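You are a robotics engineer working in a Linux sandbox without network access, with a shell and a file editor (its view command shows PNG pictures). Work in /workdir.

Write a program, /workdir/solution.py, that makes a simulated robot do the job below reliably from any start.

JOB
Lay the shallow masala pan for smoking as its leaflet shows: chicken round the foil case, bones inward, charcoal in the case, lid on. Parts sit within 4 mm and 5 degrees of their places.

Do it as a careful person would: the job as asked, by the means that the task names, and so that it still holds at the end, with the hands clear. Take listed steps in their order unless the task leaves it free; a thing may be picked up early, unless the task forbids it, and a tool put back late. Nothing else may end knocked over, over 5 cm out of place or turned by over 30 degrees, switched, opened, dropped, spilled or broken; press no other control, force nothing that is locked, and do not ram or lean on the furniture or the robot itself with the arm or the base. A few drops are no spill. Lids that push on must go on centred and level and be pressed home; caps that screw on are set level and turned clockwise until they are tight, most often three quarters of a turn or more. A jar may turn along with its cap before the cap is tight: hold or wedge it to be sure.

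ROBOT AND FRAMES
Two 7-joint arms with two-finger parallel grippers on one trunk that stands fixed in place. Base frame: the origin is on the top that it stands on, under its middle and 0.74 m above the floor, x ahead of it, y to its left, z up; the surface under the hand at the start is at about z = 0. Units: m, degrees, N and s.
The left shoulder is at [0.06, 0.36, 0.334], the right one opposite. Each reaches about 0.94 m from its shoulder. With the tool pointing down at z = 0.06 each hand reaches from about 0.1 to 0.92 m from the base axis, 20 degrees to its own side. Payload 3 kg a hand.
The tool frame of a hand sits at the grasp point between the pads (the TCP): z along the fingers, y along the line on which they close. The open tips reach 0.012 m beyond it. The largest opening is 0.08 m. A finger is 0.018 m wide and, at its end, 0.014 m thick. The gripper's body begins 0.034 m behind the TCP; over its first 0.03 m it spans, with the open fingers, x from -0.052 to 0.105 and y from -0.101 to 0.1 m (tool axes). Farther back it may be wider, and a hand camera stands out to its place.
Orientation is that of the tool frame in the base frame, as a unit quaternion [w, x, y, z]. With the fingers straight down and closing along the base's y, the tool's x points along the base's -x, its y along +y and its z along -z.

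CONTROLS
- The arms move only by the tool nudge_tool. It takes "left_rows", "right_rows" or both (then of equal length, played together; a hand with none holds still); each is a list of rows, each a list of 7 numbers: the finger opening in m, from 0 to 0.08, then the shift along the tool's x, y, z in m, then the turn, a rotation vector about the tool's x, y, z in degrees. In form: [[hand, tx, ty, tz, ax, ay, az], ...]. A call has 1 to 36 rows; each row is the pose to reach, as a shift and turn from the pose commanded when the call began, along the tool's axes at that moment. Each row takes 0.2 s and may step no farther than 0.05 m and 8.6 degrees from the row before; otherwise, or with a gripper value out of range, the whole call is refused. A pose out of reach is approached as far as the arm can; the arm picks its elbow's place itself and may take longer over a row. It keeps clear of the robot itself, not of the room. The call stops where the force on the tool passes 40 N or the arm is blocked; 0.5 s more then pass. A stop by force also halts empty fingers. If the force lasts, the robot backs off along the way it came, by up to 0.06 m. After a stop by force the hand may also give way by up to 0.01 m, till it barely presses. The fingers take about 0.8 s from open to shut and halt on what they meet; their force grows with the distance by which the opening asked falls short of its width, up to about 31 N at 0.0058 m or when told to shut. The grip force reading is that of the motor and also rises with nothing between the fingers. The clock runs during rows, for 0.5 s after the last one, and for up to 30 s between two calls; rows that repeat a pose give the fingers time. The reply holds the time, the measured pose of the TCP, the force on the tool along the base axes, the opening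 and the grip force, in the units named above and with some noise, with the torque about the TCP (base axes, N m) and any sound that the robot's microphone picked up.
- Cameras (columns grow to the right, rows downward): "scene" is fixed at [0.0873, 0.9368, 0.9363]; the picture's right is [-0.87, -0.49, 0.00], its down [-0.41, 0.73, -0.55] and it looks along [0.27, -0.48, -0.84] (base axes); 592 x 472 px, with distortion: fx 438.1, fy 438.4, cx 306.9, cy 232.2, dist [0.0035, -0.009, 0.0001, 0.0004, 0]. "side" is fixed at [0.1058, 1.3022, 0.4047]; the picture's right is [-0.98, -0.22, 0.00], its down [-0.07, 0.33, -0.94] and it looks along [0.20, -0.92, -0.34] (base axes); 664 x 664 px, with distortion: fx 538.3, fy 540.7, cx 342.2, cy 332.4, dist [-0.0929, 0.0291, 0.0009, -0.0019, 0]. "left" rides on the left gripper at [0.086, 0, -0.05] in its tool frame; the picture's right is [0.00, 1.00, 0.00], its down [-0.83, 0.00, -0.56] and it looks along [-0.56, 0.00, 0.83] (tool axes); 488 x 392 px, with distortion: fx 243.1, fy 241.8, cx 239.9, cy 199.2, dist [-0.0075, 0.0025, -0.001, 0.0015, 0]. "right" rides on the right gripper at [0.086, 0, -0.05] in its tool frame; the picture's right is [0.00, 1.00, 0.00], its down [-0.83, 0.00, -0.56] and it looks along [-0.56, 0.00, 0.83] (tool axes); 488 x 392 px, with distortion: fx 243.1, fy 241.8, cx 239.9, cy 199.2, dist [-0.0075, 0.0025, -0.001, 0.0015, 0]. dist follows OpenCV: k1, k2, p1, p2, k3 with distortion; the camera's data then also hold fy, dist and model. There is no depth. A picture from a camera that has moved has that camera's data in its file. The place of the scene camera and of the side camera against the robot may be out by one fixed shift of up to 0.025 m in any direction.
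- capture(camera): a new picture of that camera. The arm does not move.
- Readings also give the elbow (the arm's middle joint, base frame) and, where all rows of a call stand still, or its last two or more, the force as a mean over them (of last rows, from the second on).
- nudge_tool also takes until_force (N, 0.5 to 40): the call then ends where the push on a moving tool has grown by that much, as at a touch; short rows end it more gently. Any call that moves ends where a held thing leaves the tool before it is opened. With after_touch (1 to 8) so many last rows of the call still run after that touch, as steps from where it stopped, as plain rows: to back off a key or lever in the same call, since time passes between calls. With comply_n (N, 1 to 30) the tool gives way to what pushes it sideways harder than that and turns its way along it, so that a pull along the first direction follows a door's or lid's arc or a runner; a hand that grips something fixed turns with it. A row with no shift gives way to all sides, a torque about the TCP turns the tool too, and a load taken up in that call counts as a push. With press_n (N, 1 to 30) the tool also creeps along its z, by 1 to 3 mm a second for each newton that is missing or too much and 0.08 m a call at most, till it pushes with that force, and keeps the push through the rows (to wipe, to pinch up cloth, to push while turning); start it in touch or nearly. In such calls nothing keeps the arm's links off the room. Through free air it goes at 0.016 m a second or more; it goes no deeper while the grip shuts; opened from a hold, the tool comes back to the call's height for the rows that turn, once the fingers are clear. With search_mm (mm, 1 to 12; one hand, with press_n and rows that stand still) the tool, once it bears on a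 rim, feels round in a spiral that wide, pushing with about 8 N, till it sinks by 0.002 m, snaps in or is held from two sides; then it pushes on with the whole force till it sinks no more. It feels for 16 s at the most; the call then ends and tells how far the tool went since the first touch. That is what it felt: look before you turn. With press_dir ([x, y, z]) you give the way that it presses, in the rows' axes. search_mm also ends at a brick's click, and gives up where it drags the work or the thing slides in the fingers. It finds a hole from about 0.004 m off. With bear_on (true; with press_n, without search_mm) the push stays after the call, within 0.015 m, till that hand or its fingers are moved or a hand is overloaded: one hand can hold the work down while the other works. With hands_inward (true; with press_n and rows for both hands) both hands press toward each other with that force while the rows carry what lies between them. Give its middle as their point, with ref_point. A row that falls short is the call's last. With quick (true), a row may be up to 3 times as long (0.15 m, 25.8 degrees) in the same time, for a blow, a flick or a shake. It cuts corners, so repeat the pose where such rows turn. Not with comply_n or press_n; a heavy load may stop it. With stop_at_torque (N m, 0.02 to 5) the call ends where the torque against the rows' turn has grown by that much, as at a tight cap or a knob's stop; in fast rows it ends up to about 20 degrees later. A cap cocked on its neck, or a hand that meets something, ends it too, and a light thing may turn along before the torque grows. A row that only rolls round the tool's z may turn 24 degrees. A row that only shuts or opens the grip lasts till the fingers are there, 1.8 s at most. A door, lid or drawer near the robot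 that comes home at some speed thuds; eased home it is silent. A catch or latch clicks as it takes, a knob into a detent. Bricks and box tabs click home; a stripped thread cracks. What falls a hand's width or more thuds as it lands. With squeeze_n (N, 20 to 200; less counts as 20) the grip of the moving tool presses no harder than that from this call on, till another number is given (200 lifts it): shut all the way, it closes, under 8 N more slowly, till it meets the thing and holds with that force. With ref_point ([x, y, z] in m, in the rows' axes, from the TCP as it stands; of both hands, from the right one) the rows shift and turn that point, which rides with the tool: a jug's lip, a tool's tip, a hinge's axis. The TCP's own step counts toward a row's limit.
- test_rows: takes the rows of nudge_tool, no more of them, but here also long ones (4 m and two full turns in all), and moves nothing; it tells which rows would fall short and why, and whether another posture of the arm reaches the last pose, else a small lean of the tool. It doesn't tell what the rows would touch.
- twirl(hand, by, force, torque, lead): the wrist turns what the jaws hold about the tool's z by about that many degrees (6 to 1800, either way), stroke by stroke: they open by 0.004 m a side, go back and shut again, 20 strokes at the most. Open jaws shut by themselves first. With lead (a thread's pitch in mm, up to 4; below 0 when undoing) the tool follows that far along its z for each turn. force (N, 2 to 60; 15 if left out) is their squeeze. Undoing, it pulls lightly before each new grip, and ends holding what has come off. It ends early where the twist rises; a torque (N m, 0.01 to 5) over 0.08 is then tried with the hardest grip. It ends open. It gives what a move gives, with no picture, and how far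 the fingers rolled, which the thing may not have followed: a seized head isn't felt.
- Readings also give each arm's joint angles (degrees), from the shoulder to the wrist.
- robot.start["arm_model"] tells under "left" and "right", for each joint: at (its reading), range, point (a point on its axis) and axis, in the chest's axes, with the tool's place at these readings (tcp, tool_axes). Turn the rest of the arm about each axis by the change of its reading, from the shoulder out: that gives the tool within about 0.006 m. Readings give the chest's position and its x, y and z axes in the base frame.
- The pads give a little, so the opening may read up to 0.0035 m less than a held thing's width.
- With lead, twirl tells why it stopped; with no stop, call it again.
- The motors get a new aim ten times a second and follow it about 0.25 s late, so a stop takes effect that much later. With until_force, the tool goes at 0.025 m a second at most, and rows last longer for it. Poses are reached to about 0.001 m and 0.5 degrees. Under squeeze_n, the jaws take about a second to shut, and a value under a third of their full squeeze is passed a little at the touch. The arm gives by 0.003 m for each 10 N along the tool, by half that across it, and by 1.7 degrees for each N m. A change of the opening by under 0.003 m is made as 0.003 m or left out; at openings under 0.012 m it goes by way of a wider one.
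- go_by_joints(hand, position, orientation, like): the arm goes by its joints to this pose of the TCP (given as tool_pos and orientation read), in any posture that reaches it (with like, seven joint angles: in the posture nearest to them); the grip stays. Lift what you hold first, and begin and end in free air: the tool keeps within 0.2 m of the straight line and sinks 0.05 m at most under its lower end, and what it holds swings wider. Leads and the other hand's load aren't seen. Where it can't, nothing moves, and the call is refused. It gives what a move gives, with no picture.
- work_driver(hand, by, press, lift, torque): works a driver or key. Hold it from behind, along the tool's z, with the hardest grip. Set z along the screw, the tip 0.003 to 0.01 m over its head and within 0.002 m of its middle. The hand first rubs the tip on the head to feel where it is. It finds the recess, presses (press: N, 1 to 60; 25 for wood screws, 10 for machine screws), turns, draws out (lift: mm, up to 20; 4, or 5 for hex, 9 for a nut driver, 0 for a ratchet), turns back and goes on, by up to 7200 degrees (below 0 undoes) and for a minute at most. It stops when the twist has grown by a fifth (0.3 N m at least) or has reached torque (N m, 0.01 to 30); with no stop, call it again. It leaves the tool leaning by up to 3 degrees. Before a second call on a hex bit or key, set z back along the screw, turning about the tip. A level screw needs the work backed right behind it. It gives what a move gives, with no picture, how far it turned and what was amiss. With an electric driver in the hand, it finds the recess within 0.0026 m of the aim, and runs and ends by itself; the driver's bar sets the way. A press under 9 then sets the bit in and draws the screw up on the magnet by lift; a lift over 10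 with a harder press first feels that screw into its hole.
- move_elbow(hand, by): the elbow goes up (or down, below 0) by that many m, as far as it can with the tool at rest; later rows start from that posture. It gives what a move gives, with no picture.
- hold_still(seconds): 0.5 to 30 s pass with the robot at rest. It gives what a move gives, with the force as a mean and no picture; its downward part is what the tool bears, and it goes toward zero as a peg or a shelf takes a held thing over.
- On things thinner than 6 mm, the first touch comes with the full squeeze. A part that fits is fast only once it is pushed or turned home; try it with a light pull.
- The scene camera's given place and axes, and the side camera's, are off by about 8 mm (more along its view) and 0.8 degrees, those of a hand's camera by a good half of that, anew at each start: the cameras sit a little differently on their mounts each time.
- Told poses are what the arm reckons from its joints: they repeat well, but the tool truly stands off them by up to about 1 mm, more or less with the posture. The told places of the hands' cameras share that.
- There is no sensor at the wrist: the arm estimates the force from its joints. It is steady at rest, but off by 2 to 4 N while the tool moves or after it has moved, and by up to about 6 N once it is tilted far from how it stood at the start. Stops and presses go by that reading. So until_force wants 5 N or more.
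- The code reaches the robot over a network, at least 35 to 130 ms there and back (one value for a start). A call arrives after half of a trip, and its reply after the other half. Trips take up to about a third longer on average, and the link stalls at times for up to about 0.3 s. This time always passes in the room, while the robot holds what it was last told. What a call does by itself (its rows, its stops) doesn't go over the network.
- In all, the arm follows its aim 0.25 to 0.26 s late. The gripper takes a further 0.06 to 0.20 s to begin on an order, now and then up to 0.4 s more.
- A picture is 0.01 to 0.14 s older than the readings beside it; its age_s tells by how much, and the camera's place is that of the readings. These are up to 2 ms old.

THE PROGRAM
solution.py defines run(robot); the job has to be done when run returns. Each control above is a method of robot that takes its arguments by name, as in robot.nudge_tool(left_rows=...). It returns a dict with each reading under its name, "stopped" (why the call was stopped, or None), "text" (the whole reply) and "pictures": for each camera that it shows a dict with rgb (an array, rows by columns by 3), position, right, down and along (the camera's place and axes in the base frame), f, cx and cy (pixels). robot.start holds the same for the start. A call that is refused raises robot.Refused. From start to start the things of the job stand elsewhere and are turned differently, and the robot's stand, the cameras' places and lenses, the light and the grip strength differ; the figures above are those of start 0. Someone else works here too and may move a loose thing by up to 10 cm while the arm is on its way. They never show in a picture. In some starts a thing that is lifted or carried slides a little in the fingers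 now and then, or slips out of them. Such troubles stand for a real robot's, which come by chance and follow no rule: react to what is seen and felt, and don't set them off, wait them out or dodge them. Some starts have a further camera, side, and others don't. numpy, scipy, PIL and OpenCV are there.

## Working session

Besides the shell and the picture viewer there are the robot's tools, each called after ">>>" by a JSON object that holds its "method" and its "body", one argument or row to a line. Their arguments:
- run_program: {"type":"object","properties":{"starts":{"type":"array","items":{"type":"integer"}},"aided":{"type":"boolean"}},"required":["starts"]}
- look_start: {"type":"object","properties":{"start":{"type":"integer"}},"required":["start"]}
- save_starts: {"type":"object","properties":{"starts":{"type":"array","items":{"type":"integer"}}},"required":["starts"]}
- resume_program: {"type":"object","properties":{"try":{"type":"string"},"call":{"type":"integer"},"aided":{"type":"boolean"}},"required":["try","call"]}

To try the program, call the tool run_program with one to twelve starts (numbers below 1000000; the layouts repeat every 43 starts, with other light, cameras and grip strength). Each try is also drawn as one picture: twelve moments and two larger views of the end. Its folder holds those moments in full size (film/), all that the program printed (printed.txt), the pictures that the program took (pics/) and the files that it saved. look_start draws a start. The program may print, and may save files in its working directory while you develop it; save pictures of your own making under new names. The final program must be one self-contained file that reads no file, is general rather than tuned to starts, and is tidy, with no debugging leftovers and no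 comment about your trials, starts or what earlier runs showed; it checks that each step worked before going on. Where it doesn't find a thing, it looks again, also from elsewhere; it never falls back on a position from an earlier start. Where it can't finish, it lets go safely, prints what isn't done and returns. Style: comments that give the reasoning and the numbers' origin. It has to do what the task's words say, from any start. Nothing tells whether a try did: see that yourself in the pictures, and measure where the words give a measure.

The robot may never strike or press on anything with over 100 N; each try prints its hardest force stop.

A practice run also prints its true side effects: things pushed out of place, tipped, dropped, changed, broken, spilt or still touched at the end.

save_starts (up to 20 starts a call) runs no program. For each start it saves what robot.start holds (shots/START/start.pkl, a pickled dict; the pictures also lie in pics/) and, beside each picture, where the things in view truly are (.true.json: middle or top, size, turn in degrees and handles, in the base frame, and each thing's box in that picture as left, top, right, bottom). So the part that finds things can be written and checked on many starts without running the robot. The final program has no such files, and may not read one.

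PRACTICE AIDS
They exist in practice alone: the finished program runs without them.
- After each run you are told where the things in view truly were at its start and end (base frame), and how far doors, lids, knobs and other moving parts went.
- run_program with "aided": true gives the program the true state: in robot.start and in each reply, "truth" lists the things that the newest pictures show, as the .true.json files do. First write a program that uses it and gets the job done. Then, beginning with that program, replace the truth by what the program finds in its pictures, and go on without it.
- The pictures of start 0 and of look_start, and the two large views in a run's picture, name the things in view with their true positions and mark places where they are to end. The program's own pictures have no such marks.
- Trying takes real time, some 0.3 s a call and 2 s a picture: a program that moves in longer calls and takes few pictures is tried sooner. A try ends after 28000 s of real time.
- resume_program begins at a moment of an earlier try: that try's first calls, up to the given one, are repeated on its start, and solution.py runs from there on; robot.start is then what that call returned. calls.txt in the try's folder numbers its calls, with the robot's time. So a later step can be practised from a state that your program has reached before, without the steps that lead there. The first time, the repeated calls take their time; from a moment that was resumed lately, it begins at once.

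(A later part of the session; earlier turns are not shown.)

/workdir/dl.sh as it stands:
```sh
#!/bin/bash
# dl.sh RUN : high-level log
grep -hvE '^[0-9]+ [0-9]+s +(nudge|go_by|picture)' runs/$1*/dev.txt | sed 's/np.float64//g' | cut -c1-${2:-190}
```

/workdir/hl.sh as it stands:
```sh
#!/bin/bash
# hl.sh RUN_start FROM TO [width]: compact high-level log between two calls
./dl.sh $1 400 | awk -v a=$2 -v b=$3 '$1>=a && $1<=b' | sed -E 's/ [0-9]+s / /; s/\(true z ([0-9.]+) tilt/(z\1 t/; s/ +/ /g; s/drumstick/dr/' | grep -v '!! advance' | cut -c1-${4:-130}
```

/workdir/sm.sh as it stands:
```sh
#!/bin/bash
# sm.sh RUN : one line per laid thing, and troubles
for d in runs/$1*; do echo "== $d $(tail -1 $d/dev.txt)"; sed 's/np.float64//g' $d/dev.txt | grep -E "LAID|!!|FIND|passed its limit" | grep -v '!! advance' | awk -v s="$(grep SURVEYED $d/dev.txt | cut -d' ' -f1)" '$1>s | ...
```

>>> {"method": "run_program", "body": {
  "starts": [1081,1090,1124,1133,1176,1104,1107,1092,1093,1094,1095,1096],
  "aided": true
}}

```text
start 1081: the program ran to its end; ended at 697 s after 584 calls; force stops 0; side effects: none; picture: runs/061_start1081/film.png
truly, at the start (base frame, m): shallow masala pan middle [0.312, 0.502, 0.038], turned 5.0 degrees; marinated drumstick middle [0.243, 0.866, 0.019], turned 1.0 degrees; marinated drumstick middle [0.249, 0.798, 0.019], turned 1.0 degrees; marinated thigh chunk middle [0.254, 0.73, 0.02], turned 1.0 degrees; marinated drumstick middle [0.341, 0.874, 0.019], turned 5.0 degrees; marinated drumstick middle [0.346, 0.806, 0.019], turned 5.0 degrees; marinated thigh chunk middle [0.351, 0.738, 0.02], turned 5.0 degrees; marinated drumstick middle [0.439, 0.882, 0.019], turned 9.0 degrees; marinated drumstick middle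 [0.444, 0.815, 0.019], turned 9.0 degrees; marinated thigh chunk middle [0.449, 0.747, 0.02], turned 9.0 degrees; pleated foil case middle [0.676, 0.266, 0.015], turned 11.0 degrees; charcoal chunk middle [0.499, 0.149, 0.012], turned 53.0 degrees; domed pan lid middle [0.263, 0.184, 0.029], turned 92.0 degrees; green tikka cube middle [0.446, -0.005, 0.026], turned -83.0 degrees; green tikka cube middle [0.446, -0.075, 0.026], turned -97.0 degrees; orange tikka cube middle [0.379, -0.005, 0.026], turned -97.0 degrees
truly, at the end (base frame, m): shallow masala pan middle [0.312, 0.502, 0.038], turned 5.0 degrees; marinated drumstick middle [0.385, 0.523, 0.023], turned 15.0 degrees; marinated drumstick middle [0.357, 0.564, 0.023], turned 54.0 degrees; marinated thigh chunk middle [0.305, 0.587, 0.024], turned 94.0 degrees; marinated drumstick middle [0.259, 0.557, 0.023], turned 135.0 degrees; marinated drumstick middle [0.236, 0.51, 0.023], turned 175.0 degrees; marinated thigh chunk middle [0.243, 0.454, 0.024], turned -146.0 degrees; marinated drumstick middle [0.291, 0.429, 0.023], turned -104.0 degrees; marinated drumstick middle [0.344, 0.434, 0.023], turned -65.0 degrees; marinated thigh chunk middle [0.387, 0.466, 0.024], turned -26.0 degrees; pleated foil case middle [0.312, 0.502, 0.023], turned -164.0 degrees; charcoal chunk middle [0.311, 0.502, 0.028], turned 6.0 degrees; domed pan lid middle [0.311, 0.502, 0.096], turned 163.0 degrees; steel chicken tray middle [0.345, 0.804, 0.006], turned -85.0 degrees; smoking leaflet middle [0.624, 0.713, 0.133], turned -91.0 degrees; chilli cup middle [0.245, -0.79, 0.021], turned -90.0 degrees
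truly, parts that move: light switch rocker turns from -7 (shut) to 7 (open) degrees: 7 at the start, 7 to 7 on the way, 7 at the end

start 1090: the program ran to its end; ended at 767 s after 623 calls; force stops 0; side effects: none; picture: runs/061_start1090/film.png
truly, at the start (base frame, m): shallow masala pan middle [0.296, 0.446, 0.038], turned -3.0 degrees; marinated drumstick middle [0.186, 0.785, 0.019], turned 4.0 degrees; marinated drumstick middle [0.196, 0.718, 0.019], turned 4.0 degrees; marinated thigh chunk middle [0.206, 0.651, 0.02], turned 4.0 degrees; marinated drumstick middle [0.283, 0.8, 0.019], turned 8.0 degrees; marinated drumstick middle [0.293, 0.733, 0.019], turned 8.0 degrees; marinated thigh chunk middle [0.303, 0.665, 0.02], turned 8.0 degrees; marinated drumstick middle [0.38, 0.815, 0.019], turned 12.0 degrees; marinated drumstick middle [0.39, 0.747, 0.019], turned 12.0 degrees; marinated thigh chunk middle [0.4, 0.68, 0.02], turned 12.0 degrees; pleated foil case middle [0.463, 0.2, 0.015], turned 144.0 degrees; charcoal chunk middle [0.46, 0.023, 0.012], turned -92.0 degrees; domed pan lid middle [0.205, 0.142, 0.029], turned 91.0 degrees; kebab stand leaflet middle [0.634, -0.38, 0.133], turned -90.0 degrees; green tikka cube middle [0.446, -0.195, 0.026], turned -90.0 degrees; steel chicken tray middle [0.292, 0.731, 0.006], turned -82.0 degrees
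truly, at the end (base frame, m): shallow masala pan middle [0.296, 0.446, 0.038], turned -3.0 degrees; marinated drumstick middle [0.372, 0.454, 0.023], turned 10.0 degrees; marinated drumstick middle [0.348, 0.501, 0.023], turned 47.0 degrees; marinated thigh chunk middle [0.3, 0.531, 0.024], turned 87.0 degrees; marinated drumstick middle [0.25, 0.506, 0.023], turned 129.0 degrees; marinated drumstick middle [0.221, 0.463, 0.023], turned 170.0 degrees; marinated thigh chunk middle [0.367, 0.4, 0.024], turned -32.0 degrees; marinated drumstick middle [0.266, 0.375, 0.023], turned -113.0 degrees; marinated drumstick middle [0.318, 0.373, 0.023], turned -73.0 degrees; marinated thigh chunk middle [0.223, 0.407, 0.024], turned -154.0 degrees; pleated foil case middle [0.296, 0.444, 0.023], turned 138.0 degrees; charcoal chunk middle [0.296, 0.447, 0.028], turned -2.0 degrees; domed pan lid middle [0.295, 0.446, 0.096], turned 130.0 degrees; steel chicken tray middle [0.292, 0.731, 0.006], turned -82.0 degrees; smoking leaflet middle [0.624, 0.649, 0.133], turned -88.0 degrees; three-armed handle middle [0.337, -0.66, 0.016], turned -90.0 degrees
truly, parts that move: light switch rocker turns from -7 (shut) to 7 (open) degrees: 7 at the start, 7 to 7 on the way, 7 at the end

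start 1124: the program ran to its end; ended at 711 s after 550 calls; force stops 0; side effects: none; picture: runs/061_start1124/film.png
truly, at the start (base frame, m): shallow masala pan middle [0.312, 0.502, 0.038], turned 5.0 degrees; marinated drumstick middle [0.243, 0.866, 0.019], turned 1.0 degrees; marinated drumstick middle [0.249, 0.798, 0.019], turned 1.0 degrees; marinated thigh chunk middle [0.254, 0.73, 0.02], turned 1.0 degrees; marinated drumstick middle [0.341, 0.874, 0.019], turned 5.0 degrees; marinated drumstick middle [0.346, 0.806, 0.019], turned 5.0 degrees; marinated thigh chunk middle [0.351, 0.738, 0.02], turned 5.0 degrees; marinated drumstick middle [0.439, 0.882, 0.019], turned 9.0 degrees; marinated drumstick middle [0.444, 0.815, 0.019], turned 9.0 degrees; marinated thigh chunk middle [0.449, 0.747, 0.02], turned 9.0 degrees; pleated foil case middle [0.676, 0.266, 0.015], turned 11.0 degrees; charcoal chunk middle [0.499, 0.149, 0.012], turned 53.0 degrees; domed pan lid middle [0.263, 0.184, 0.029], turned 92.0 degrees; green tikka cube middle [0.446, -0.005, 0.026], turned -83.0 degrees; green tikka cube middle [0.446, -0.075, 0.026], turned -97.0 degrees; orange tikka cube middle [0.379, -0.005, 0.026], turned -97.0 degrees
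truly, at the end (base frame, m): shallow masala pan middle [0.311, 0.502, 0.038], turned 5.0 degrees; marinated drumstick middle [0.386, 0.52, 0.023], turned 16.0 degrees; marinated drumstick middle [0.356, 0.563, 0.023], turned 54.0 degrees; marinated thigh chunk middle [0.305, 0.586, 0.024], turned 94.0 degrees; marinated drumstick middle [0.259, 0.558, 0.023], turned 137.0 degrees; marinated drumstick middle [0.235, 0.511, 0.023], turned 176.0 degrees; marinated thigh chunk middle [0.244, 0.455, 0.024], turned -146.0 degrees; marinated drumstick middle [0.291, 0.429, 0.023], turned -105.0 degrees; marinated drumstick middle [0.342, 0.432, 0.023], turned -62.0 degrees; marinated thigh chunk middle [0.387, 0.466, 0.024], turned -25.0 degrees; pleated foil case middle [0.314, 0.502, 0.023], turned -164.0 degrees; charcoal chunk middle [0.312, 0.503, 0.028], turned 6.0 degrees; domed pan lid middle [0.311, 0.502, 0.096], turned 163.0 degrees; steel chicken tray middle [0.345, 0.805, 0.006], turned -85.0 degrees; smoking leaflet middle [0.624, 0.713, 0.133], turned -91.0 degrees; chilli cup middle [0.245, -0.79, 0.021], turned -90.0 degrees
truly, parts that move: light switch rocker turns from -7 (shut) to 7 (open) degrees: 7 at the start, 7 to 7 on the way, 7 at the end

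start 1133: the program ran to its end; ended at 1056 s after 874 calls; force stops 0; side effects: none; picture: runs/061_start1133/film.png
truly, at the start (base frame, m): shallow masala pan middle [0.296, 0.446, 0.038], turned -3.0 degrees; marinated drumstick middle [0.186, 0.785, 0.019], turned 4.0 degrees; marinated drumstick middle [0.196, 0.718, 0.019], turned 4.0 degrees; marinated thigh chunk middle [0.206, 0.651, 0.02], turned 4.0 degrees; marinated drumstick middle [0.283, 0.8, 0.019], turned 8.0 degrees; marinated drumstick middle [0.293, 0.733, 0.019], turned 8.0 degrees; marinated thigh chunk middle [0.303, 0.665, 0.02], turned 8.0 degrees; marinated drumstick middle [0.38, 0.815, 0.019], turned 12.0 degrees; marinated drumstick middle [0.39, 0.747, 0.019], turned 12.0 degrees; marinated thigh chunk middle [0.4, 0.68, 0.02], turned 12.0 degrees; pleated foil case middle [0.463, 0.2, 0.015], turned 144.0 degrees; charcoal chunk middle [0.46, 0.023, 0.012], turned -92.0 degrees; domed pan lid middle [0.205, 0.142, 0.029], turned 91.0 degrees; kebab stand leaflet middle [0.634, -0.38, 0.133], turned -90.0 degrees; green tikka cube middle [0.446, -0.195, 0.026], turned -90.0 degrees; smoking leaflet middle [0.624, 0.649, 0.133], turned -88.0 degrees
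truly, at the end (base frame, m): shallow masala pan middle [0.296, 0.446, 0.038], turned -3.0 degrees; marinated drumstick middle [0.372, 0.454, 0.023], turned 7.0 degrees; marinated drumstick middle [0.348, 0.501, 0.023], turned 46.0 degrees; marinated thigh chunk middle [0.299, 0.53, 0.024], turned 89.0 degrees; marinated drumstick middle [0.25, 0.507, 0.023], turned 127.0 degrees; marinated drumstick middle [0.221, 0.463, 0.023], turned 168.0 degrees; marinated thigh chunk middle [0.368, 0.4, 0.024], turned -32.0 degrees; marinated drumstick middle [0.266, 0.375, 0.023], turned -112.0 degrees; marinated drumstick middle [0.319, 0.373, 0.023], turned -73.0 degrees; marinated thigh chunk middle [0.221, 0.406, 0.024], turned -152.0 degrees; pleated foil case middle [0.297, 0.445, 0.023], turned 141.0 degrees; charcoal chunk middle [0.295, 0.446, 0.028], turned -2.0 degrees; domed pan lid middle [0.296, 0.447, 0.096], turned 129.0 degrees; steel chicken tray middle [0.292, 0.731, 0.006], turned -82.0 degrees; smoking leaflet middle [0.624, 0.649, 0.133], turned -88.0 degrees; three-armed handle middle [0.337, -0.66, 0.016], turned -90.0 degrees
truly, parts that move: light switch rocker turns from -7 (shut) to 7 (open) degrees: 7 at the start, 7 to 7 on the way, 7 at the end
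drumstick: the hand was held up
drumstick: the hand was held up
drumstick: the hand was held up
drumstick: the hand was held up
drumstick: the left arm finds no way to [0.367 0.453 0.024]

start 1176: the program ran to its end; ended at 1550 s after 1277 calls; force stops 0; side effects: none; picture: runs/061_start1176/film.png
truly, at the start (base frame, m): shallow masala pan middle [0.296, 0.446, 0.038], turned -3.0 degrees; marinated drumstick middle [0.186, 0.785, 0.019], turned 4.0 degrees; marinated drumstick middle [0.196, 0.718, 0.019], turned 4.0 degrees; marinated thigh chunk middle [0.206, 0.651, 0.02], turned 4.0 degrees; marinated drumstick middle [0.283, 0.8, 0.019], turned 8.0 degrees; marinated drumstick middle [0.293, 0.733, 0.019], turned 8.0 degrees; marinated thigh chunk middle [0.303, 0.665, 0.02], turned 8.0 degrees; marinated drumstick middle [0.38, 0.815, 0.019], turned 12.0 degrees; marinated drumstick middle [0.39, 0.747, 0.019], turned 12.0 degrees; marinated thigh chunk middle [0.4, 0.68, 0.02], turned 12.0 degrees; pleated foil case middle [0.463, 0.2, 0.015], turned 144.0 degrees; charcoal chunk middle [0.46, 0.023, 0.012], turned -92.0 degrees; domed pan lid middle [0.205, 0.142, 0.029], turned 91.0 degrees; kebab stand leaflet middle [0.634, -0.38, 0.133], turned -90.0 degrees; green tikka cube middle [0.446, -0.195, 0.026], turned -90.0 degrees; orange tikka cube middle [0.379, -0.195, 0.026], turned -83.0 degrees
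truly, at the end (base frame, m): shallow masala pan middle [0.296, 0.445, 0.038], turned -4.0 degrees; marinated drumstick middle [0.372, 0.452, 0.023], turned 8.0 degrees; marinated drumstick middle [0.348, 0.5, 0.023], turned 46.0 degrees; marinated thigh chunk middle [0.302, 0.53, 0.024], turned 87.0 degrees; marinated drumstick middle [0.253, 0.506, 0.023], turned 125.0 degrees; marinated drumstick middle [0.222, 0.464, 0.023], turned 167.0 degrees; marinated thigh chunk middle [0.367, 0.398, 0.024], turned -34.0 degrees; marinated drumstick middle [0.264, 0.376, 0.023], turned -113.0 degrees; marinated drumstick middle [0.317, 0.372, 0.023], turned -74.0 degrees; marinated thigh chunk middle [0.22, 0.409, 0.024], turned -154.0 degrees; pleated foil case middle [0.3, 0.445, 0.023], turned 140.0 degrees; charcoal chunk middle [0.295, 0.446, 0.028], turned -2.0 degrees; domed pan lid middle [0.295, 0.445, 0.096], turned 130.0 degrees; steel chicken tray middle [0.292, 0.731, 0.006], turned -82.0 degrees; smoking leaflet middle [0.624, 0.649, 0.133], turned -88.0 degrees; three-armed handle middle [0.337, -0.66, 0.016], turned -90.0 degrees
foil case: it is not where it was
drumstick: there is no way to take hold of it
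charcoal: it has slipped out of the fingers

start 1104: the program ran to its end; ended at 999 s after 837 calls; force stops 0; side effects: none; picture: runs/061_start1104/film.png
truly, at the start (base frame, m): shallow masala pan middle [0.333, 0.059, 0.038], turned -2.0 degrees; marinated drumstick middle [0.253, 0.435, 0.019], turned -6.0 degrees; marinated drumstick middle [0.251, 0.367, 0.019], turned -6.0 degrees; marinated thigh chunk middle [0.247, 0.299, 0.02], turned -6.0 degrees; marinated drumstick middle [0.351, 0.431, 0.019], turned -2.0 degrees; marinated drumstick middle [0.349, 0.364, 0.019], turned -2.0 degrees; marinated thigh chunk middle [0.345, 0.296, 0.02], turned -2.0 degrees; marinated drumstick middle [0.449, 0.428, 0.019], turned 2.0 degrees; marinated drumstick middle [0.446, 0.36, 0.019], turned 2.0 degrees; marinated thigh chunk middle [0.443, 0.292, 0.02], turned 2.0 degrees; pleated foil case middle [0.596, -0.287, 0.015], turned 135.0 degrees; charcoal chunk middle [0.637, -0.117, 0.012], turned 110.0 degrees; domed pan lid middle [0.352, -0.246, 0.029], turned -104.0 degrees; light switch rocker middle [0.733, 0.35, 0.453], turned to 7.0 degrees (shut -7.0, open 7.0); smoking leaflet middle [0.628, 0.237, 0.133], turned -91.0 degrees; steel chicken tray middle [0.347, 0.362, 0.006], turned -92.0 degrees
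truly, at the end (base frame, m): shallow masala pan middle [0.333, 0.059, 0.038], turned -2.0 degrees; marinated drumstick middle [0.26, 0.074, 0.023], turned 167.0 degrees; marinated drumstick middle [0.356, -0.014, 0.023], turned -72.0 degrees; marinated thigh chunk middle [0.404, 0.014, 0.024], turned -33.0 degrees; marinated drumstick middle [0.305, -0.011, 0.023], turned -112.0 degrees; marinated drumstick middle [0.384, 0.114, 0.023], turned 48.0 degrees; marinated thigh chunk middle [0.26, 0.019, 0.024], turned -151.0 degrees; marinated drumstick middle [0.409, 0.068, 0.023], turned 9.0 degrees; marinated drumstick middle [0.287, 0.118, 0.023], turned 128.0 degrees; marinated thigh chunk middle [0.336, 0.142, 0.024], turned 88.0 degrees; pleated foil case middle [0.332, 0.059, 0.023], turned 134.0 degrees; charcoal chunk middle [0.333, 0.059, 0.028], turned -1.0 degrees; domed pan lid middle [0.333, 0.058, 0.096], turned -88.0 degrees; smoking leaflet middle [0.628, 0.237, 0.133], turned -91.0 degrees; steel chicken tray middle [0.347, 0.362, 0.006], turned -92.0 degrees; onion chunk middle [0.245, -0.595, 0.021], turned -97.0 degrees
truly, parts that move: light switch rocker turns from -7 (shut) to 7 (open) degrees: 7 at the start, 7 to 7 on the way, 7 at the end; door lever turns from 0 (shut) to 40 (open) degrees: -0 at the start, -0 to -0 on the way, -0 at the end

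start 1107: the program ran to its end; ended at 1054 s after 885 calls; force stops 0; side effects: none; picture: runs/061_start1107/film.png
truly, at the start (base frame, m): shallow masala pan middle [0.338, 0.062, 0.038], turned -1.0 degrees; marinated drumstick middle [0.236, 0.407, 0.019], turned -4.0 degrees; marinated drumstick middle [0.236, 0.339, 0.019], turned -4.0 degrees; marinated thigh chunk middle [0.236, 0.271, 0.02], turned -4.0 degrees; marinated drumstick middle [0.334, 0.407, 0.019], turned 0.0 degrees; marinated drumstick middle [0.334, 0.339, 0.019], turned 0.0 degrees; marinated thigh chunk middle [0.334, 0.271, 0.02], turned 0.0 degrees; marinated drumstick middle [0.432, 0.408, 0.019], turned 4.0 degrees; marinated drumstick middle [0.432, 0.34, 0.019], turned 4.0 degrees; marinated thigh chunk middle [0.432, 0.272, 0.02], turned 4.0 degrees; pleated foil case middle [0.636, -0.051, 0.015], turned -172.0 degrees; charcoal chunk middle [0.525, -0.273, 0.012], turned -67.0 degrees; domed pan lid middle [0.342, -0.228, 0.029], turned -86.0 degrees; smoking leaflet middle [0.623, 0.244, 0.133], turned -89.0 degrees; light switch rocker middle [0.733, 0.35, 0.453], turned to 7.0 degrees (shut -7.0, open 7.0); steel chicken tray middle [0.333, 0.338, 0.006], turned -90.0 degrees
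truly, at the end (base frame, m): shallow masala pan middle [0.338, 0.062, 0.038], turned -1.0 degrees; marinated drumstick middle [0.263, 0.076, 0.023], turned 169.0 degrees; marinated drumstick middle [0.362, -0.009, 0.023], turned -71.0 degrees; marinated thigh chunk middle [0.41, 0.018, 0.024], turned -31.0 degrees; marinated drumstick middle [0.311, -0.009, 0.023], turned -110.0 degrees; marinated drumstick middle [0.388, 0.118, 0.023], turned 50.0 degrees; marinated thigh chunk middle [0.266, 0.021, 0.024], turned -150.0 degrees; marinated drumstick middle [0.414, 0.073, 0.023], turned 9.0 degrees; marinated drumstick middle [0.291, 0.12, 0.023], turned 130.0 degrees; marinated thigh chunk middle [0.34, 0.145, 0.024], turned 90.0 degrees; pleated foil case middle [0.338, 0.06, 0.023], turned -173.0 degrees; charcoal chunk middle [0.339, 0.062, 0.028], turned 0.0 degrees; domed pan lid middle [0.339, 0.061, 0.096], turned -66.0 degrees; steel chicken tray middle [0.333, 0.338, 0.006], turned -90.0 degrees; smoking leaflet middle [0.623, 0.244, 0.133], turned -89.0 degrees; onion chunk middle [0.245, -0.595, 0.021], turned -97.0 degrees
truly, parts that move: light switch rocker turns from -7 (shut) to 7 (open) degrees: 7 at the start, 7 to 7 on the way, 7 at the end; door lever turns from 0 (shut) to 40 (open) degrees: -0 at the start, -0 to -0 on the way, -0 at the end

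start 1092: the program ran to its end; ended at 739 s after 600 calls; force stops 0; side effects: none; picture: runs/061_start1092/film.png
truly, at the start (base frame, m): shallow masala pan middle [0.319, 0.419, 0.038], turned 1.0 degrees; marinated drumstick middle [0.171, 0.771, 0.019], turned 11.0 degrees; marinated drumstick middle [0.189, 0.705, 0.019], turned 11.0 degrees; marinated thigh chunk middle [0.206, 0.639, 0.02], turned 11.0 degrees; marinated drumstick middle [0.266, 0.797, 0.019], turned 15.0 degrees; marinated drumstick middle [0.284, 0.731, 0.019], turned 15.0 degrees; marinated thigh chunk middle [0.301, 0.665, 0.02], turned 15.0 degrees; marinated drumstick middle [0.36, 0.822, 0.019], turned 19.0 degrees; marinated drumstick middle [0.378, 0.757, 0.019], turned 19.0 degrees; marinated thigh chunk middle [0.395, 0.691, 0.02], turned 19.0 degrees; pleated foil case middle [0.53, 0.226, 0.015], turned 58.0 degrees; charcoal chunk middle [0.439, 0.091, 0.012], turned -54.0 degrees; domed pan lid middle [0.242, 0.135, 0.029], turned -85.0 degrees; kebab stand leaflet middle [0.634, -0.38, 0.133], turned -90.0 degrees; steel chicken tray middle [0.283, 0.729, 0.006], turned -75.0 degrees; green tikka cube middle [0.446, -0.195, 0.026], turned -90.0 degrees
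truly, at the end (base frame, m): shallow masala pan middle [0.319, 0.419, 0.038], turned 1.0 degrees; marinated drumstick middle [0.393, 0.432, 0.023], turned 11.0 degrees; marinated drumstick middle [0.367, 0.478, 0.023], turned 50.0 degrees; marinated thigh chunk middle [0.317, 0.503, 0.024], turned 93.0 degrees; marinated drumstick middle [0.269, 0.477, 0.023], turned 131.0 degrees; marinated drumstick middle [0.244, 0.431, 0.023], turned 171.0 degrees; marinated thigh chunk middle [0.247, 0.375, 0.024], turned -148.0 degrees; marinated drumstick middle [0.294, 0.347, 0.023], turned -110.0 degrees; marinated drumstick middle [0.346, 0.348, 0.023], turned -69.0 degrees; marinated thigh chunk middle [0.393, 0.378, 0.024], turned -27.0 degrees; pleated foil case middle [0.32, 0.419, 0.023], turned 49.0 degrees; charcoal chunk middle [0.32, 0.419, 0.028], turned 2.0 degrees; domed pan lid middle [0.319, 0.419, 0.096], turned -21.0 degrees; steel chicken tray middle [0.283, 0.729, 0.006], turned -75.0 degrees; smoking leaflet middle [0.617, 0.637, 0.133], turned -89.0 degrees; three-armed handle middle [0.337, -0.66, 0.016], turned -90.0 degrees
truly, parts that move: light switch rocker turns from -7 (shut) to 7 (open) degrees: 7 at the start, 7 to 7 on the way, 7 at the end

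start 1093: the program ran to its end; ended at 808 s after 630 calls; force stops 0; side effects: none; picture: runs/061_start1093/film.png
truly, at the start (base frame, m): shallow masala pan middle [0.346, 0.453, 0.038], turned 0.0 degrees; marinated drumstick middle [0.246, 0.803, 0.019], turned -7.0 degrees; marinated drumstick middle [0.243, 0.735, 0.019], turned -7.0 degrees; marinated thigh chunk middle [0.238, 0.667, 0.02], turned -7.0 degrees; marinated drumstick middle [0.344, 0.798, 0.019], turned -3.0 degrees; marinated drumstick middle [0.341, 0.73, 0.019], turned -3.0 degrees; marinated thigh chunk middle [0.336, 0.662, 0.02], turned -3.0 degrees; marinated drumstick middle [0.442, 0.793, 0.019], turned 1.0 degrees; marinated drumstick middle [0.438, 0.725, 0.019], turned 1.0 degrees; marinated thigh chunk middle [0.434, 0.657, 0.02], turned 1.0 degrees; pleated foil case middle [0.621, 0.381, 0.015], turned -37.0 degrees; charcoal chunk middle [0.591, 0.251, 0.012], turned -179.0 degrees; domed pan lid middle [0.338, 0.162, 0.029], turned 85.0 degrees; green tikka cube middle [0.446, -0.055, 0.026], turned -83.0 degrees; green tikka cube middle [0.446, -0.125, 0.026], turned -97.0 degrees; orange tikka cube middle [0.379, -0.055, 0.026], turned -97.0 degrees
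truly, at the end (base frame, m): shallow masala pan middle [0.345, 0.453, 0.038], turned 0.0 degrees; marinated drumstick middle [0.421, 0.465, 0.023], turned 10.0 degrees; marinated drumstick middle [0.32, 0.381, 0.023], turned -111.0 degrees; marinated thigh chunk middle [0.346, 0.537, 0.024], turned 91.0 degrees; marinated drumstick middle [0.297, 0.511, 0.023], turned 129.0 degrees; marinated drumstick middle [0.27, 0.467, 0.023], turned 170.0 degrees; marinated thigh chunk middle [0.418, 0.41, 0.024], turned -29.0 degrees; marinated drumstick middle [0.394, 0.51, 0.023], turned 49.0 degrees; marinated drumstick middle [0.371, 0.381, 0.023], turned -70.0 degrees; marinated thigh chunk middle [0.272, 0.41, 0.024], turned -148.0 degrees; pleated foil case middle [0.347, 0.453, 0.023], turned 98.0 degrees; charcoal chunk middle [0.346, 0.453, 0.028], turned 1.0 degrees; domed pan lid middle [0.345, 0.453, 0.096], turned 140.0 degrees; steel chicken tray middle [0.339, 0.729, 0.006], turned -93.0 degrees; smoking leaflet middle [0.628, 0.663, 0.133], turned -89.0 degrees; three-armed handle middle [0.337, -0.66, 0.016], turned -90.0 degrees
truly, parts that move: light switch rocker turns from -7 (shut) to 7 (open) degrees: 7 at the start, 7 to 7 on the way, 7 at the end

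start 1094: the program ran to its end; ended at 692 s after 570 calls; force stops 0; side effects: none; picture: runs/061_start1094/film.png
truly, at the start (base frame, m): shallow masala pan middle [0.302, 0.463, 0.038], turned 1.0 degrees; marinated drumstick middle [0.26, 0.818, 0.019], turned -9.0 degrees; marinated drumstick middle [0.254, 0.75, 0.019], turned -9.0 degrees; marinated thigh chunk middle [0.248, 0.682, 0.02], turned -9.0 degrees; marinated drumstick middle [0.357, 0.81, 0.019], turned -5.0 degrees; marinated drumstick middle [0.352, 0.742, 0.019], turned -5.0 degrees; marinated thigh chunk middle [0.346, 0.675, 0.02], turned -5.0 degrees; marinated drumstick middle [0.455, 0.803, 0.019], turned -1.0 degrees; marinated drumstick middle [0.45, 0.735, 0.019], turned -1.0 degrees; marinated thigh chunk middle [0.443, 0.667, 0.02], turned -1.0 degrees; pleated foil case middle [0.591, 0.351, 0.015], turned -77.0 degrees; charcoal chunk middle [0.623, 0.229, 0.012], turned -138.0 degrees; domed pan lid middle [0.363, 0.158, 0.029], turned -81.0 degrees; green tikka cube middle [0.446, -0.055, 0.026], turned -83.0 degrees; green tikka cube middle [0.446, -0.125, 0.026], turned -97.0 degrees; orange tikka cube middle [0.379, -0.055, 0.026], turned -97.0 degrees
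truly, at the end (base frame, m): shallow masala pan middle [0.302, 0.463, 0.038], turned 1.0 degrees; marinated drumstick middle [0.377, 0.477, 0.023], turned 11.0 degrees; marinated drumstick middle [0.35, 0.521, 0.023], turned 51.0 degrees; marinated thigh chunk middle [0.3, 0.547, 0.024], turned 91.0 degrees; marinated drumstick middle [0.252, 0.521, 0.023], turned 132.0 degrees; marinated drumstick middle [0.228, 0.475, 0.023], turned 171.0 degrees; marinated thigh chunk middle [0.376, 0.422, 0.024], turned -29.0 degrees; marinated drumstick middle [0.278, 0.391, 0.023], turned -109.0 degrees; marinated drumstick middle [0.329, 0.392, 0.023], turned -69.0 degrees; marinated thigh chunk middle [0.23, 0.419, 0.024], turned -149.0 degrees; pleated foil case middle [0.304, 0.463, 0.023], turned 59.0 degrees; charcoal chunk middle [0.302, 0.464, 0.028], turned 1.0 degrees; domed pan lid middle [0.301, 0.463, 0.096], turned -24.0 degrees; steel chicken tray middle [0.35, 0.741, 0.006], turned -95.0 degrees; smoking leaflet middle [0.634, 0.659, 0.133], turned -90.0 degrees; three-armed handle middle [0.337, -0.66, 0.016], turned -90.0 degrees
truly, parts that move: light switch rocker turns from -7 (shut) to 7 (open) degrees: 7 at the start, 7 to 7 on the way, 7 at the end

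start 1095: the program ran to its end; ended at 739 s after 623 calls; force stops 0; side effects: none; picture: runs/061_start1095/film.png
truly, at the start (base frame, m): shallow masala pan middle [0.326, 0.46, 0.038], turned 2.0 degrees; marinated drumstick middle [0.25, 0.803, 0.019], turned 1.0 degrees; marinated drumstick middle [0.256, 0.735, 0.019], turned 1.0 degrees; marinated thigh chunk middle [0.26, 0.667, 0.02], turned 1.0 degrees; marinated drumstick middle [0.348, 0.811, 0.019], turned 5.0 degrees; marinated drumstick middle [0.353, 0.743, 0.019], turned 5.0 degrees; marinated thigh chunk middle [0.358, 0.675, 0.02], turned 5.0 degrees; marinated drumstick middle [0.445, 0.819, 0.019], turned 9.0 degrees; marinated drumstick middle [0.451, 0.751, 0.019], turned 9.0 degrees; marinated thigh chunk middle [0.456, 0.683, 0.02], turned 9.0 degrees; pleated foil case middle [0.545, 0.153, 0.015], turned -94.0 degrees; charcoal chunk middle [0.458, 0.227, 0.012], turned 59.0 degrees; domed pan lid middle [0.207, 0.158, 0.029], turned 91.0 degrees; green tikka cube middle [0.446, -0.055, 0.026], turned -83.0 degrees; smoking leaflet middle [0.633, 0.654, 0.133], turned -91.0 degrees; orange tikka cube middle [0.379, -0.055, 0.026], turned -97.0 degrees
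truly, at the end (base frame, m): shallow masala pan middle [0.324, 0.462, 0.038], turned 2.0 degrees; marinated drumstick middle [0.399, 0.477, 0.023], turned 13.0 degrees; marinated drumstick middle [0.3, 0.39, 0.023], turned -108.0 degrees; marinated thigh chunk middle [0.321, 0.547, 0.024], turned 92.0 degrees; marinated drumstick middle [0.275, 0.519, 0.023], turned 131.0 degrees; marinated drumstick middle [0.249, 0.473, 0.023], turned 172.0 degrees; marinated thigh chunk middle [0.398, 0.422, 0.024], turned -27.0 degrees; marinated drumstick middle [0.372, 0.522, 0.023], turned 55.0 degrees; marinated drumstick middle [0.35, 0.392, 0.023], turned -65.0 degrees; marinated thigh chunk middle [0.253, 0.418, 0.024], turned -148.0 degrees; pleated foil case middle [0.325, 0.463, 0.023], turned -92.0 degrees; domed pan lid middle [0.324, 0.462, 0.096], turned 129.0 degrees; steel chicken tray middle [0.352, 0.741, 0.006], turned -85.0 degrees; smoking leaflet middle [0.633, 0.654, 0.133], turned -91.0 degrees; three-armed handle middle [0.337, -0.66, 0.016], turned -90.0 degrees; chilli cup middle [0.245, -0.84, 0.021], turned -90.0 degrees

start 1096: the program ran to its end; ended at 738 s after 573 calls; force stops 0; side effects: none; picture: runs/061_start1096/film.png
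truly, at the start (base frame, m): shallow masala pan middle [0.334, 0.453, 0.038], turned -2.0 degrees; marinated drumstick middle [0.219, 0.833, 0.019], turned -3.0 degrees; marinated drumstick middle [0.22, 0.765, 0.019], turned -3.0 degrees; marinated thigh chunk middle [0.221, 0.697, 0.02], turned -3.0 degrees; marinated drumstick middle [0.317, 0.835, 0.019], turned 1.0 degrees; marinated drumstick middle [0.318, 0.767, 0.019], turned 1.0 degrees; marinated thigh chunk middle [0.319, 0.699, 0.02], turned 1.0 degrees; marinated drumstick middle [0.415, 0.837, 0.019], turned 5.0 degrees; marinated drumstick middle [0.416, 0.769, 0.019], turned 5.0 degrees; marinated thigh chunk middle [0.417, 0.701, 0.02], turned 5.0 degrees; pleated foil case middle [0.496, 0.201, 0.015], turned -93.0 degrees; charcoal chunk middle [0.429, 0.127, 0.012], turned -85.0 degrees; domed pan lid middle [0.224, 0.167, 0.029], turned -94.0 degrees; green tikka cube middle [0.446, -0.055, 0.026], turned -83.0 degrees; steel chicken tray middle [0.317, 0.765, 0.006], turned -89.0 degrees; green tikka cube middle [0.446, -0.125, 0.026], turned -97.0 degrees
truly, at the end (base frame, m): shallow masala pan middle [0.334, 0.453, 0.038], turned -2.0 degrees; marinated drumstick middle [0.409, 0.464, 0.023], turned 8.0 degrees; marinated drumstick middle [0.384, 0.51, 0.023], turned 48.0 degrees; marinated thigh chunk middle [0.337, 0.538, 0.024], turned 88.0 degrees; marinated drumstick middle [0.287, 0.513, 0.023], turned 129.0 degrees; marinated drumstick middle [0.26, 0.469, 0.023], turned 169.0 degrees; marinated thigh chunk middle [0.259, 0.413, 0.024], turned -152.0 degrees; marinated drumstick middle [0.306, 0.383, 0.023], turned -111.0 degrees; marinated drumstick middle [0.357, 0.38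, 0.023], turned -71.0 degrees; marinated thigh chunk middle [0.406, 0.409, 0.024], turned -32.0 degrees; pleated foil case middle [0.335, 0.453, 0.023], turned -95.0 degrees; charcoal chunk middle [0.334, 0.454, 0.028], turned -2.0 degrees; domed pan lid middle [0.333, 0.453, 0.096], turned -60.0 degrees; smoking leaflet middle [0.625, 0.637, 0.133], turned -88.0 degrees; steel chicken tray middle [0.317, 0.765, 0.006], turned -89.0 degrees; three-armed handle middle [0.337, -0.66, 0.016], turned -90.0 degrees
truly, parts that move: light switch rocker turns from -7 (shut) to 7 (open) degrees: 7 at the start, 7 to 7 on the way, 7 at the end
foil case: it is not where it was
```

```bash
cd /workdir; python3 fe.py 061; ./sm.sh 061_start1176 | cut -c1-2500; ./sm.sh 061_start1133 | cut -c1-2000
```

```text
061_start1081 12 things; worst drum 1.6 mm, drum 1 deg, drum tilt 0
061_start1090 12 things; worst thig 2.2 mm, drum 3 deg, drum tilt 0
061_start1092 12 things; worst drum 1.5 mm, thig 2 deg, drum tilt 0
061_start1093 12 things; worst case 2.0 mm, thig 2 deg, drum tilt 0
061_start1094 12 things; worst case 2.0 mm, drum 1 deg, drum tilt 0
061_start1095 12 things; worst drum 2.4 mm, drum 3 deg, drum tilt 0
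061_start1096 12 things; worst drum 1.1 mm, drum 1 deg, drum tilt 0
061_start1104 12 things; worst drum 1.9 mm, drum 1 deg, drum tilt 0
061_start1107 12 things; worst case 2.0 mm, drum 1 deg, drum tilt 0
061_start1124 12 things; worst case 3.0 mm, drum 3 deg, drum tilt 0
061_start1133 12 things; worst thig 1.7 mm, thig 2 deg, drum tilt 0
061_start1176 12 things; worst case 4.0 mm, drum 2 deg, drum tilt 0
== runs/061_start1176 1277 1550s END real 1571 cpu 178
73 !! see it is not where it was match 0.52|73 !! approach it is not where it was match 0.52|74 FIND foil case|106 foil case s(-0.4 -1.2 0.) T(1.1 -0.9 0 t0)|146 dr s(-0.2 -0.7 2.7) T(-0.3 -1.2 2 t0)|190 dr s(-0.1 -1. 1.6) T(1.5 -0.6 1 t0)|218 dr s(0.2 -0.9 0.8) T(0.8 -1.2 0 t0)|251 dr s(-0.3 -0.1 -0.3) T(1.4 -0.6 0 t0)|280 dr s(0.9 -0.1 1.5) T(0.2 0.1 1 t0)|331 dr s(-1.2 -0.9 -0.) T(0.3 -1.3 0 t0)|366 chunk s(0.8 0. -1.6) T(1.1 0.5 0 t0)|400 chunk s(0.8 0.1 -0.4) T(1.4 0.2 0 t0)|462 chunk s(-0.2 0.6 -0.) T(0.6 0.1 0 t0)|620 charcoal s(0.6 0.8 1.4) T(-0.1 1. 1 t0)|694 lid s(-2.1 -1.5 -0.) T(-1.4 -0.2 0 t0)|718 lid s(-1.4 -0.5 -0.) T(-0.8 0.6 0 t0)|848 FIND dr|848 FIND pan|923 dr s(-0.4 0.7 -0.2) T(-0. 0.8 0 t0)|989 chunk s(0.1 0.4 -0.9) T(1.2 -0.1 1 t0)|1054 !! way_down it has slipped out of the fingers match 0.91|1055 FIND charcoal|1055 FIND tray|1171 charcoal s(-0.2 1. 2.4) T(-1.1 0.9 2 t0)|1265 lid s(-0.8 0.9 -0.) T(-0.8 0.6 0 t0)
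== runs/061_start1133 874 1056s END real 1138 cpu 121
92 foil case s(-0.4 -1. 0.) T(1.1 -0.9 0 t0)|120 dr s(-1.2 -0.5 -0.8) T(0.7 -1.3 0 t0)|150 !! set_down the hand was held up match 1.74|151 FIND dr|151 FIND pan|195 FIND dr|195 FIND pan|215 FIND dr|215 FIND pan|270 FIND dr|270 FIND pan|314 !! approach the left arm finds no way to [0.367 0.453 0.024] match 0.79|314 FIND dr|314 FIND pan|398 dr s(0.2 -0. 1.2) T(1.4 0.1 1 t0)|431 dr s(-0.7 -0.9 -1.5) T(-0. -0.5 -1 t0)|464 dr s(0.2 -0.1 0.4) T(1.2 0.3 1 t0)|495 dr s(-0. 0.1 0.2) T(0.8 0.7 0 t0)|528 chunk s(-0.6 0.1 0.3) T(0. 1.4 2 t0)|562 chunk s(1.2 1.4 0.2) T(1. 1.6 1 t0)|624 chunk s(0.8 0.2 0.9) T(1.4 0.6 1 t0)|790 charcoal s(0.2 -0.2 1.3) T(-1. -0.1 1 t0)|863 lid s(0.5 0.9 -0.) T(0.6 0.8 0 t0)
```

```bash
cd /workdir && ./hl.sh 061_start1176 620 1277 150 | grep -v "FIND pan\|confirm pan\|check tray" | grep -E "case|LAY|LAID|MISPL|INSP|!!|TAKE|STAGED|RIGHT|held lid" | cut -c1-150
```

```text
620 LAID charcoal seen [0.6 0.8 0. ] [-0. 0. 1.4] TRUE [-0.1 1. 0.1] yaw 1 tilt 0
620 INSPECT
630 TAKE dr [0.318 0.373 0.024] yaw -73 lean 35 width 0.029 cost inf
644 see foil case [0.93] [0.299 0.445 0.008] yaw -3.0 tilt 0 ERR 2.0 -0.0 yaw 0.0 (z0.0230 t 0)
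644 TAKE foil case [0.299 0.445 0.008] yaw 177 lean 35 width 0.062 cost 15
653 see foil case [0.91] [0.2957 0.446 0.008 ] yaw -3.0 tilt 0 ERR -1.3 1.0 yaw 0.0 (z0.0230 t 0)
655 see foil case [0.87] [0.2957 0.4453 0.008 ] yaw -3.0 tilt 0 ERR -1.3 0.3 yaw 0.0 (z0.0230 t 0)
656 MISPLACED None
665 LAY lid
665 TAKE lid [0.204 0.141 0. ] yaw 135 lean 25 width 0.037 cost 17
686 held lid [0.89, 1.26, 1.26] [-0.7 -0.1 -0.7] 0.3
694 LAID lid seen [-2.1 -1.5 -0.8] [-0.1 -0.1 -0. ] TRUE [-1.4 -0.2 29. ] yaw 0 tilt 0
694 TAKE lid [0.295 0.444 0.066] yaw -142 lean 25 width 0.037 cost 40
710 held lid [0.89, 1.27, 1.27] [-0.3 0.5 -0.1] 0.5
718 LAID lid seen [-1.4 -0.5 -0.9] [ 0. -0.2 -0. ] TRUE [-0.8 0.6 29. ] yaw 0 tilt 0
732 LAY lid
732 TAKE lid [0.294 0.444 0.066] yaw 174 lean 25 width 0.037 cost 49
757 STAGED lid seen [ 0.7 -0.7 0. ] [-0. -0. 0.]
757 INSPECT
770 TAKE dr [0.317 0.372 0.024] yaw -73 lean 35 width 0.029 cost inf
783 TAKE dr [0.347 0.498 0.024] yaw 38 lean 35 width 0.029 cost inf
812 MISPLACED dr
812 LAY dr
818 TAKE charcoal [0.296 0.446 0.028] yaw 178 lean 22 width 0.023 cost 57
844 STAGED charcoal seen [-1.1 1. 0. ] [-0. -0. -1.4]
865 TAKE chunk [0.301 0.53 0.024] yaw 84 lean 42 width 0.037 cost 48
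896 STAGED chunk seen [0.2 0.8 0. ] [-0. -0. -1.3]
896 TAKE dr [0.347 0.498 0.024] yaw 42 lean 35 width 0.029 cost 167
923 LAID dr seen [-0.4 0.7 0. ] [-0. -0. -0.2] TRUE [-0. 0.8 -0.5] yaw 0 tilt 0
923 INSPECT
936 TAKE chunk [0.368 0.399 0.024] yaw -35 lean 42 width 0.037 cost 101
948 TAKE dr [0.317 0.372 0.024] yaw -73 lean 35 width 0.029 cost 269
957 see foil case [1.18] [0.2968 0.4449 0.008 ] yaw -4.0 tilt 0 ERR -1.2 0.9 yaw 0.0 (z0.0230 t 0)
957 MISPLACED None
957 LAY chunk
957 TAKE chunk [0.283 0.792 0.02 ] yaw 7 lean 42 width 0.037 cost 6
989 LAID chunk seen [0.1 0.4 0. ] [-0. 0. -0.9] TRUE [ 1.2 -0.1 -0.1] yaw 1 tilt 0
989 INSPECT
1002 TAKE dr [0.318 0.371 0.024] yaw -74 lean 35 width 0.029 cost 262
1019 see foil case [1.14] [0.297 0.4449 0.008 ] yaw -4.0 tilt 0 ERR -1.0 0.9 yaw 0.0 (z0.0230 t 0)
1019 MISPLACED None
1019 LAY charcoal
1019 TAKE charcoal [0.371 0.804 0.021] yaw -128 lean 22 width 0.023 cost 2
1035 RIGHT charcoal
1042 TAKE charcoal [0.371 0.805 0.021] yaw -126 lean 22 width 0.023 cost 2
1054 !! way_down it has slipped out of the fingers match 0.91
1070 TAKE charcoal [0.414 0.661 0.018] yaw -79 lean -0 width 0.023 cost 6
1099 STAGED charcoal seen [ 0. -0.8 0. ] [ 1.3 -0. 0. ]
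1103 TAKE charcoal [0.284 0.79 0.018] yaw 10 lean 54 width 0.023 cost 8
1135 STAGED charcoal seen [-0. -0.4 0. ] [ 0. 0. -0.5]
1135 TAKE charcoal [0.373 0.804 0.021] yaw -127 lean 14 width 0.023 cost 3
1164 RIGHT charcoal
1171 LAID charcoal seen [-0.2 1. -0. ] [-0. 0. 2.4] TRUE [-1.1 0.9 0.1] yaw 2 tilt 0
1171 INSPECT
1181 TAKE chunk [0.301 0.531 0.024] yaw 89 lean 42 width 0.037 cost inf
1190 TAKE chunk [0.367 0.399 0.024] yaw -40 lean 42 width 0.037 cost inf
1206 TAKE dr [0.317 0.371 0.024] yaw -73 lean 35 width 0.029 cost inf
1215 see foil case [0.88] [0.2975 0.4459 0.008 ] yaw -4.0 tilt 0 ERR -2.5 0.9 yaw 0.0 (z0.0230 t 0)
1215 TAKE foil case [0.298 0.446 0.008] yaw 176 lean 35 width 0.062 cost 12
1224 see foil case [0.95] [0.2974 0.4455 0.008 ] yaw -4.0 tilt 0 ERR -2.6 0.5 yaw 0.0 (z0.0230 t 0)
1226 see foil case [0.89] [0.2976 0.4454 0.008 ] yaw -4.0 tilt 0 ERR -2.4 0.4 yaw 0.0 (z0.0230 t 0)
1227 MISPLACED None
1236 LAY lid
1236 TAKE lid [0.205 0.14 0.001] yaw 135 lean 25 width 0.037 cost 14
1257 held lid [1.06, 1.3, 1.3] [-0.4 0.2 -1.1] 0.5
1265 LAID lid seen [-0.8 0.9 -1.4] [-0.1 -0.1 -0. ] TRUE [-0.8 0.6 29. ] yaw 0 tilt 0
```

```bash
cd /workdir && awk '$1>=146 && $1<=316' runs/061_start1133/dev.txt | grep -v "picture\|!! advance" | grep -E "STOPPED|!!|FIND|TAKE|SET|see |MISPL|INSP|confirm dr|LAY|test" | sed -E 's/ [0-9]+s +/ /; s/\(true z/(z/; s/ +/ /g' | cut -c1-210
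```

```text
150 nudge [0.2516, 0.5026, 0.064] [-129, -8, 113, 170, -56, 39, -15] [0.3, 2.2, 0.8] 0.0371 STOPPED stopped in row 1 (left hand): the arm was blocked (arm near the robot's body); the commanded pose is now the m
150 !! set_down the hand was held up match 1.74
151 nudge [0.2512, 0.5027, 0.0666] [-132, -6, 115, 170, -58, 41, -14] [-1.2, 1.8, 1.9] 0.0371 STOPPED stopped in row 2 (left hand): the arm was blocked (arm near the robot's body); the commanded pose is now the
151 FIND drumstick
151 FIND pan
161 confirm drumstick True [0.44, 0.36, 0.78] [0.249 0.5041 0.0235] yaw 127.2 tilt 0 ERR -1.0 -1.9 yaw 0.2 (z 0.0230 tilt 0)
161 TAKE drumstick [0.249 0.504 0.024] yaw 127 lean 42 width 0.029 cost 146
167 see drumstick [0.82] [0.2491 0.5048 0.0235] yaw 127.2 tilt 0 ERR -0.9 -1.2 yaw 0.2 (z 0.0230 tilt 0)
169 see drumstick [0.9] [0.2498 0.5043 0.0235] yaw 127.1 tilt 0 ERR -0.2 -1.7 yaw 0.1 (z 0.0230 tilt 0)
170 INSPECT
181 see drumstick [0.71] [0.2478 0.5055 0.0235] yaw 127.3 tilt 0 ERR -2.2 -0.5 yaw 0.3 (z 0.0230 tilt 0)
181 TAKE drumstick [0.248 0.506 0.024] yaw 127 lean 42 width 0.029 cost 140
191 see drumstick [0.8] [0.2494 0.5047 0.0235] yaw 127.5 tilt 0 ERR -0.6 -1.3 yaw 0.5 (z 0.0230 tilt 0)
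193 see drumstick [0.89] [0.2497 0.5045 0.0235] yaw 126.9 tilt 0 ERR -0.3 -1.5 yaw -0.1 (z 0.0230 tilt 0)
194 nudge [0.2516, 0.5007, 0.0653] [-126, -8, 111, 170, -56, 39, -15] [0.8, 0.5, -0.4] 0.0429 STOPPED stopped in row 2 (left hand): the arm was blocked (arm near the robot's body); the commanded pose is now the
195 nudge [0.2517, 0.5009, 0.0674] [-133, -5, 117, 170, -58, 42, -14] [0.2, -0.1, 1.5] 0.0429 STOPPED stopped in row 2 (left hand): the arm was blocked (arm near the robot's body); the commanded pose is now the
195 FIND drumstick
195 FIND pan
205 confirm drumstick True [0.35, 0.37, 0.78] [0.2487 0.5044 0.0235] yaw 127.3 tilt 0 ERR -1.3 -1.6 yaw 0.3 (z 0.0230 tilt 0)
205 MISPLACED drumstick
205 LAY drumstick
205 TAKE drumstick [0.249 0.504 0.024] yaw 127 lean 42 width 0.029 cost 145
211 see drumstick [0.81] [0.2491 0.5051 0.0235] yaw 127.8 tilt 0 ERR -0.9 -0.9 yaw 0.8 (z 0.0230 tilt 0)
213 see drumstick [0.87] [0.2497 0.5045 0.0235] yaw 127.3 tilt 0 ERR -0.3 -1.5 yaw 0.3 (z 0.0230 tilt 0)
214 nudge [0.2519, 0.5021, 0.0645] [-126, -8, 111, 170, -55, 38, -16] [0.3, 0.7, 0.3] 0.0429 STOPPED stopped in row 1 (left hand): the arm was blocked (arm near the robot's body); the commanded pose is now the 
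215 nudge [0.252, 0.5017, 0.0642] [-132, -7, 116, 170, -57, 40, -14] [-0.2, -1.0, -0.4] 0.0429 STOPPED stopped in row 1 (left hand): the arm was blocked (arm near the robot's body); the commanded pose is now th
215 FIND drumstick
215 FIND pan
225 confirm drumstick True [0.38, 0.36, 0.76] [0.249 0.5044 0.0235] yaw 127.2 tilt 0 ERR -1.0 -1.6 yaw 0.2 (z 0.0230 tilt 0)
225 TAKE drumstick [0.249 0.504 0.024] yaw 127 lean 42 width 0.029 cost 145
231 see drumstick [0.88] [0.2488 0.5052 0.0235] yaw 127.4 tilt 0 ERR -1.2 -0.8 yaw 0.4 (z 0.0230 tilt 0)
233 see drumstick [0.92] [0.2497 0.5043 0.0235] yaw 127.1 tilt 0 ERR -0.3 -1.7 yaw 0.1 (z 0.0230 tilt 0)
234 INSPECT
244 see drumstick [0.72] [0.2481 0.5056 0.0235] yaw 126.6 tilt 0 ERR -1.9 -0.4 yaw -0.4 (z 0.0230 tilt 0)
244 TAKE drumstick [0.248 0.506 0.024] yaw 127 lean 42 width 0.029 cost 141
254 see drumstick [0.91] [0.2491 0.5049 0.0235] yaw 127.4 tilt 0 ERR -0.9 -1.1 yaw 0.4 (z 0.0230 tilt 0)
256 see drumstick [0.92] [0.2499 0.5043 0.0235] yaw 127.2 tilt 0 ERR -0.1 -1.7 yaw 0.2 (z 0.0230 tilt 0)
257 see drumstick [0.74] [0.3714 0.4549 0.0235] yaw 7.6 tilt 0 ERR -0.6 0.9 yaw 0.6 (z 0.0230 tilt 0)
257 TAKE drumstick [0.371 0.455 0.024] yaw 8 lean 35 width 0.029 cost 187
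266 see drumstick [1.02] [0.3705 0.4539 0.0235] yaw 6.8 tilt 0 ERR -1.5 -0.1 yaw -0.2 (z 0.0230 tilt 0)
268 see drumstick [0.99] [0.3697 0.4538 0.0235] yaw 7.0 tilt 0 ERR -2.3 -0.2 yaw 0.0 (z 0.0230 tilt 0)
270 FIND drumstick
270 FIND pan
283 confirm drumstick True [0.48, 0.57, 0.79] [0.3707 0.4538 0.0235] yaw 7.1 tilt 0 ERR -1.3 -0.2 yaw 0.1 (z 0.0230 tilt 0)
283 MISPLACED drumstick
283 LAY drumstick
283 TAKE drumstick [0.371 0.454 0.024] yaw 7 lean 35 width 0.029 cost 189
291 test left hand would fall short: row 1, 2, 3, 4, 5 (row 1: the arm would meet the robot's body; short by 0.02 m and 1.0 degrees; another posture of the arm reaches the last pose)
295 test left hand would fall short: row 1, 2, 3, 4, 5 (row 1: the arm would meet the robot's body; short by 0.02 m and 1.0 degrees; another posture of the arm reaches the last pose)
314 !! approach the left arm finds no way to [0.367 0.453 0.024] match 0.79
314 FIND drumstick
314 FIND pan
```

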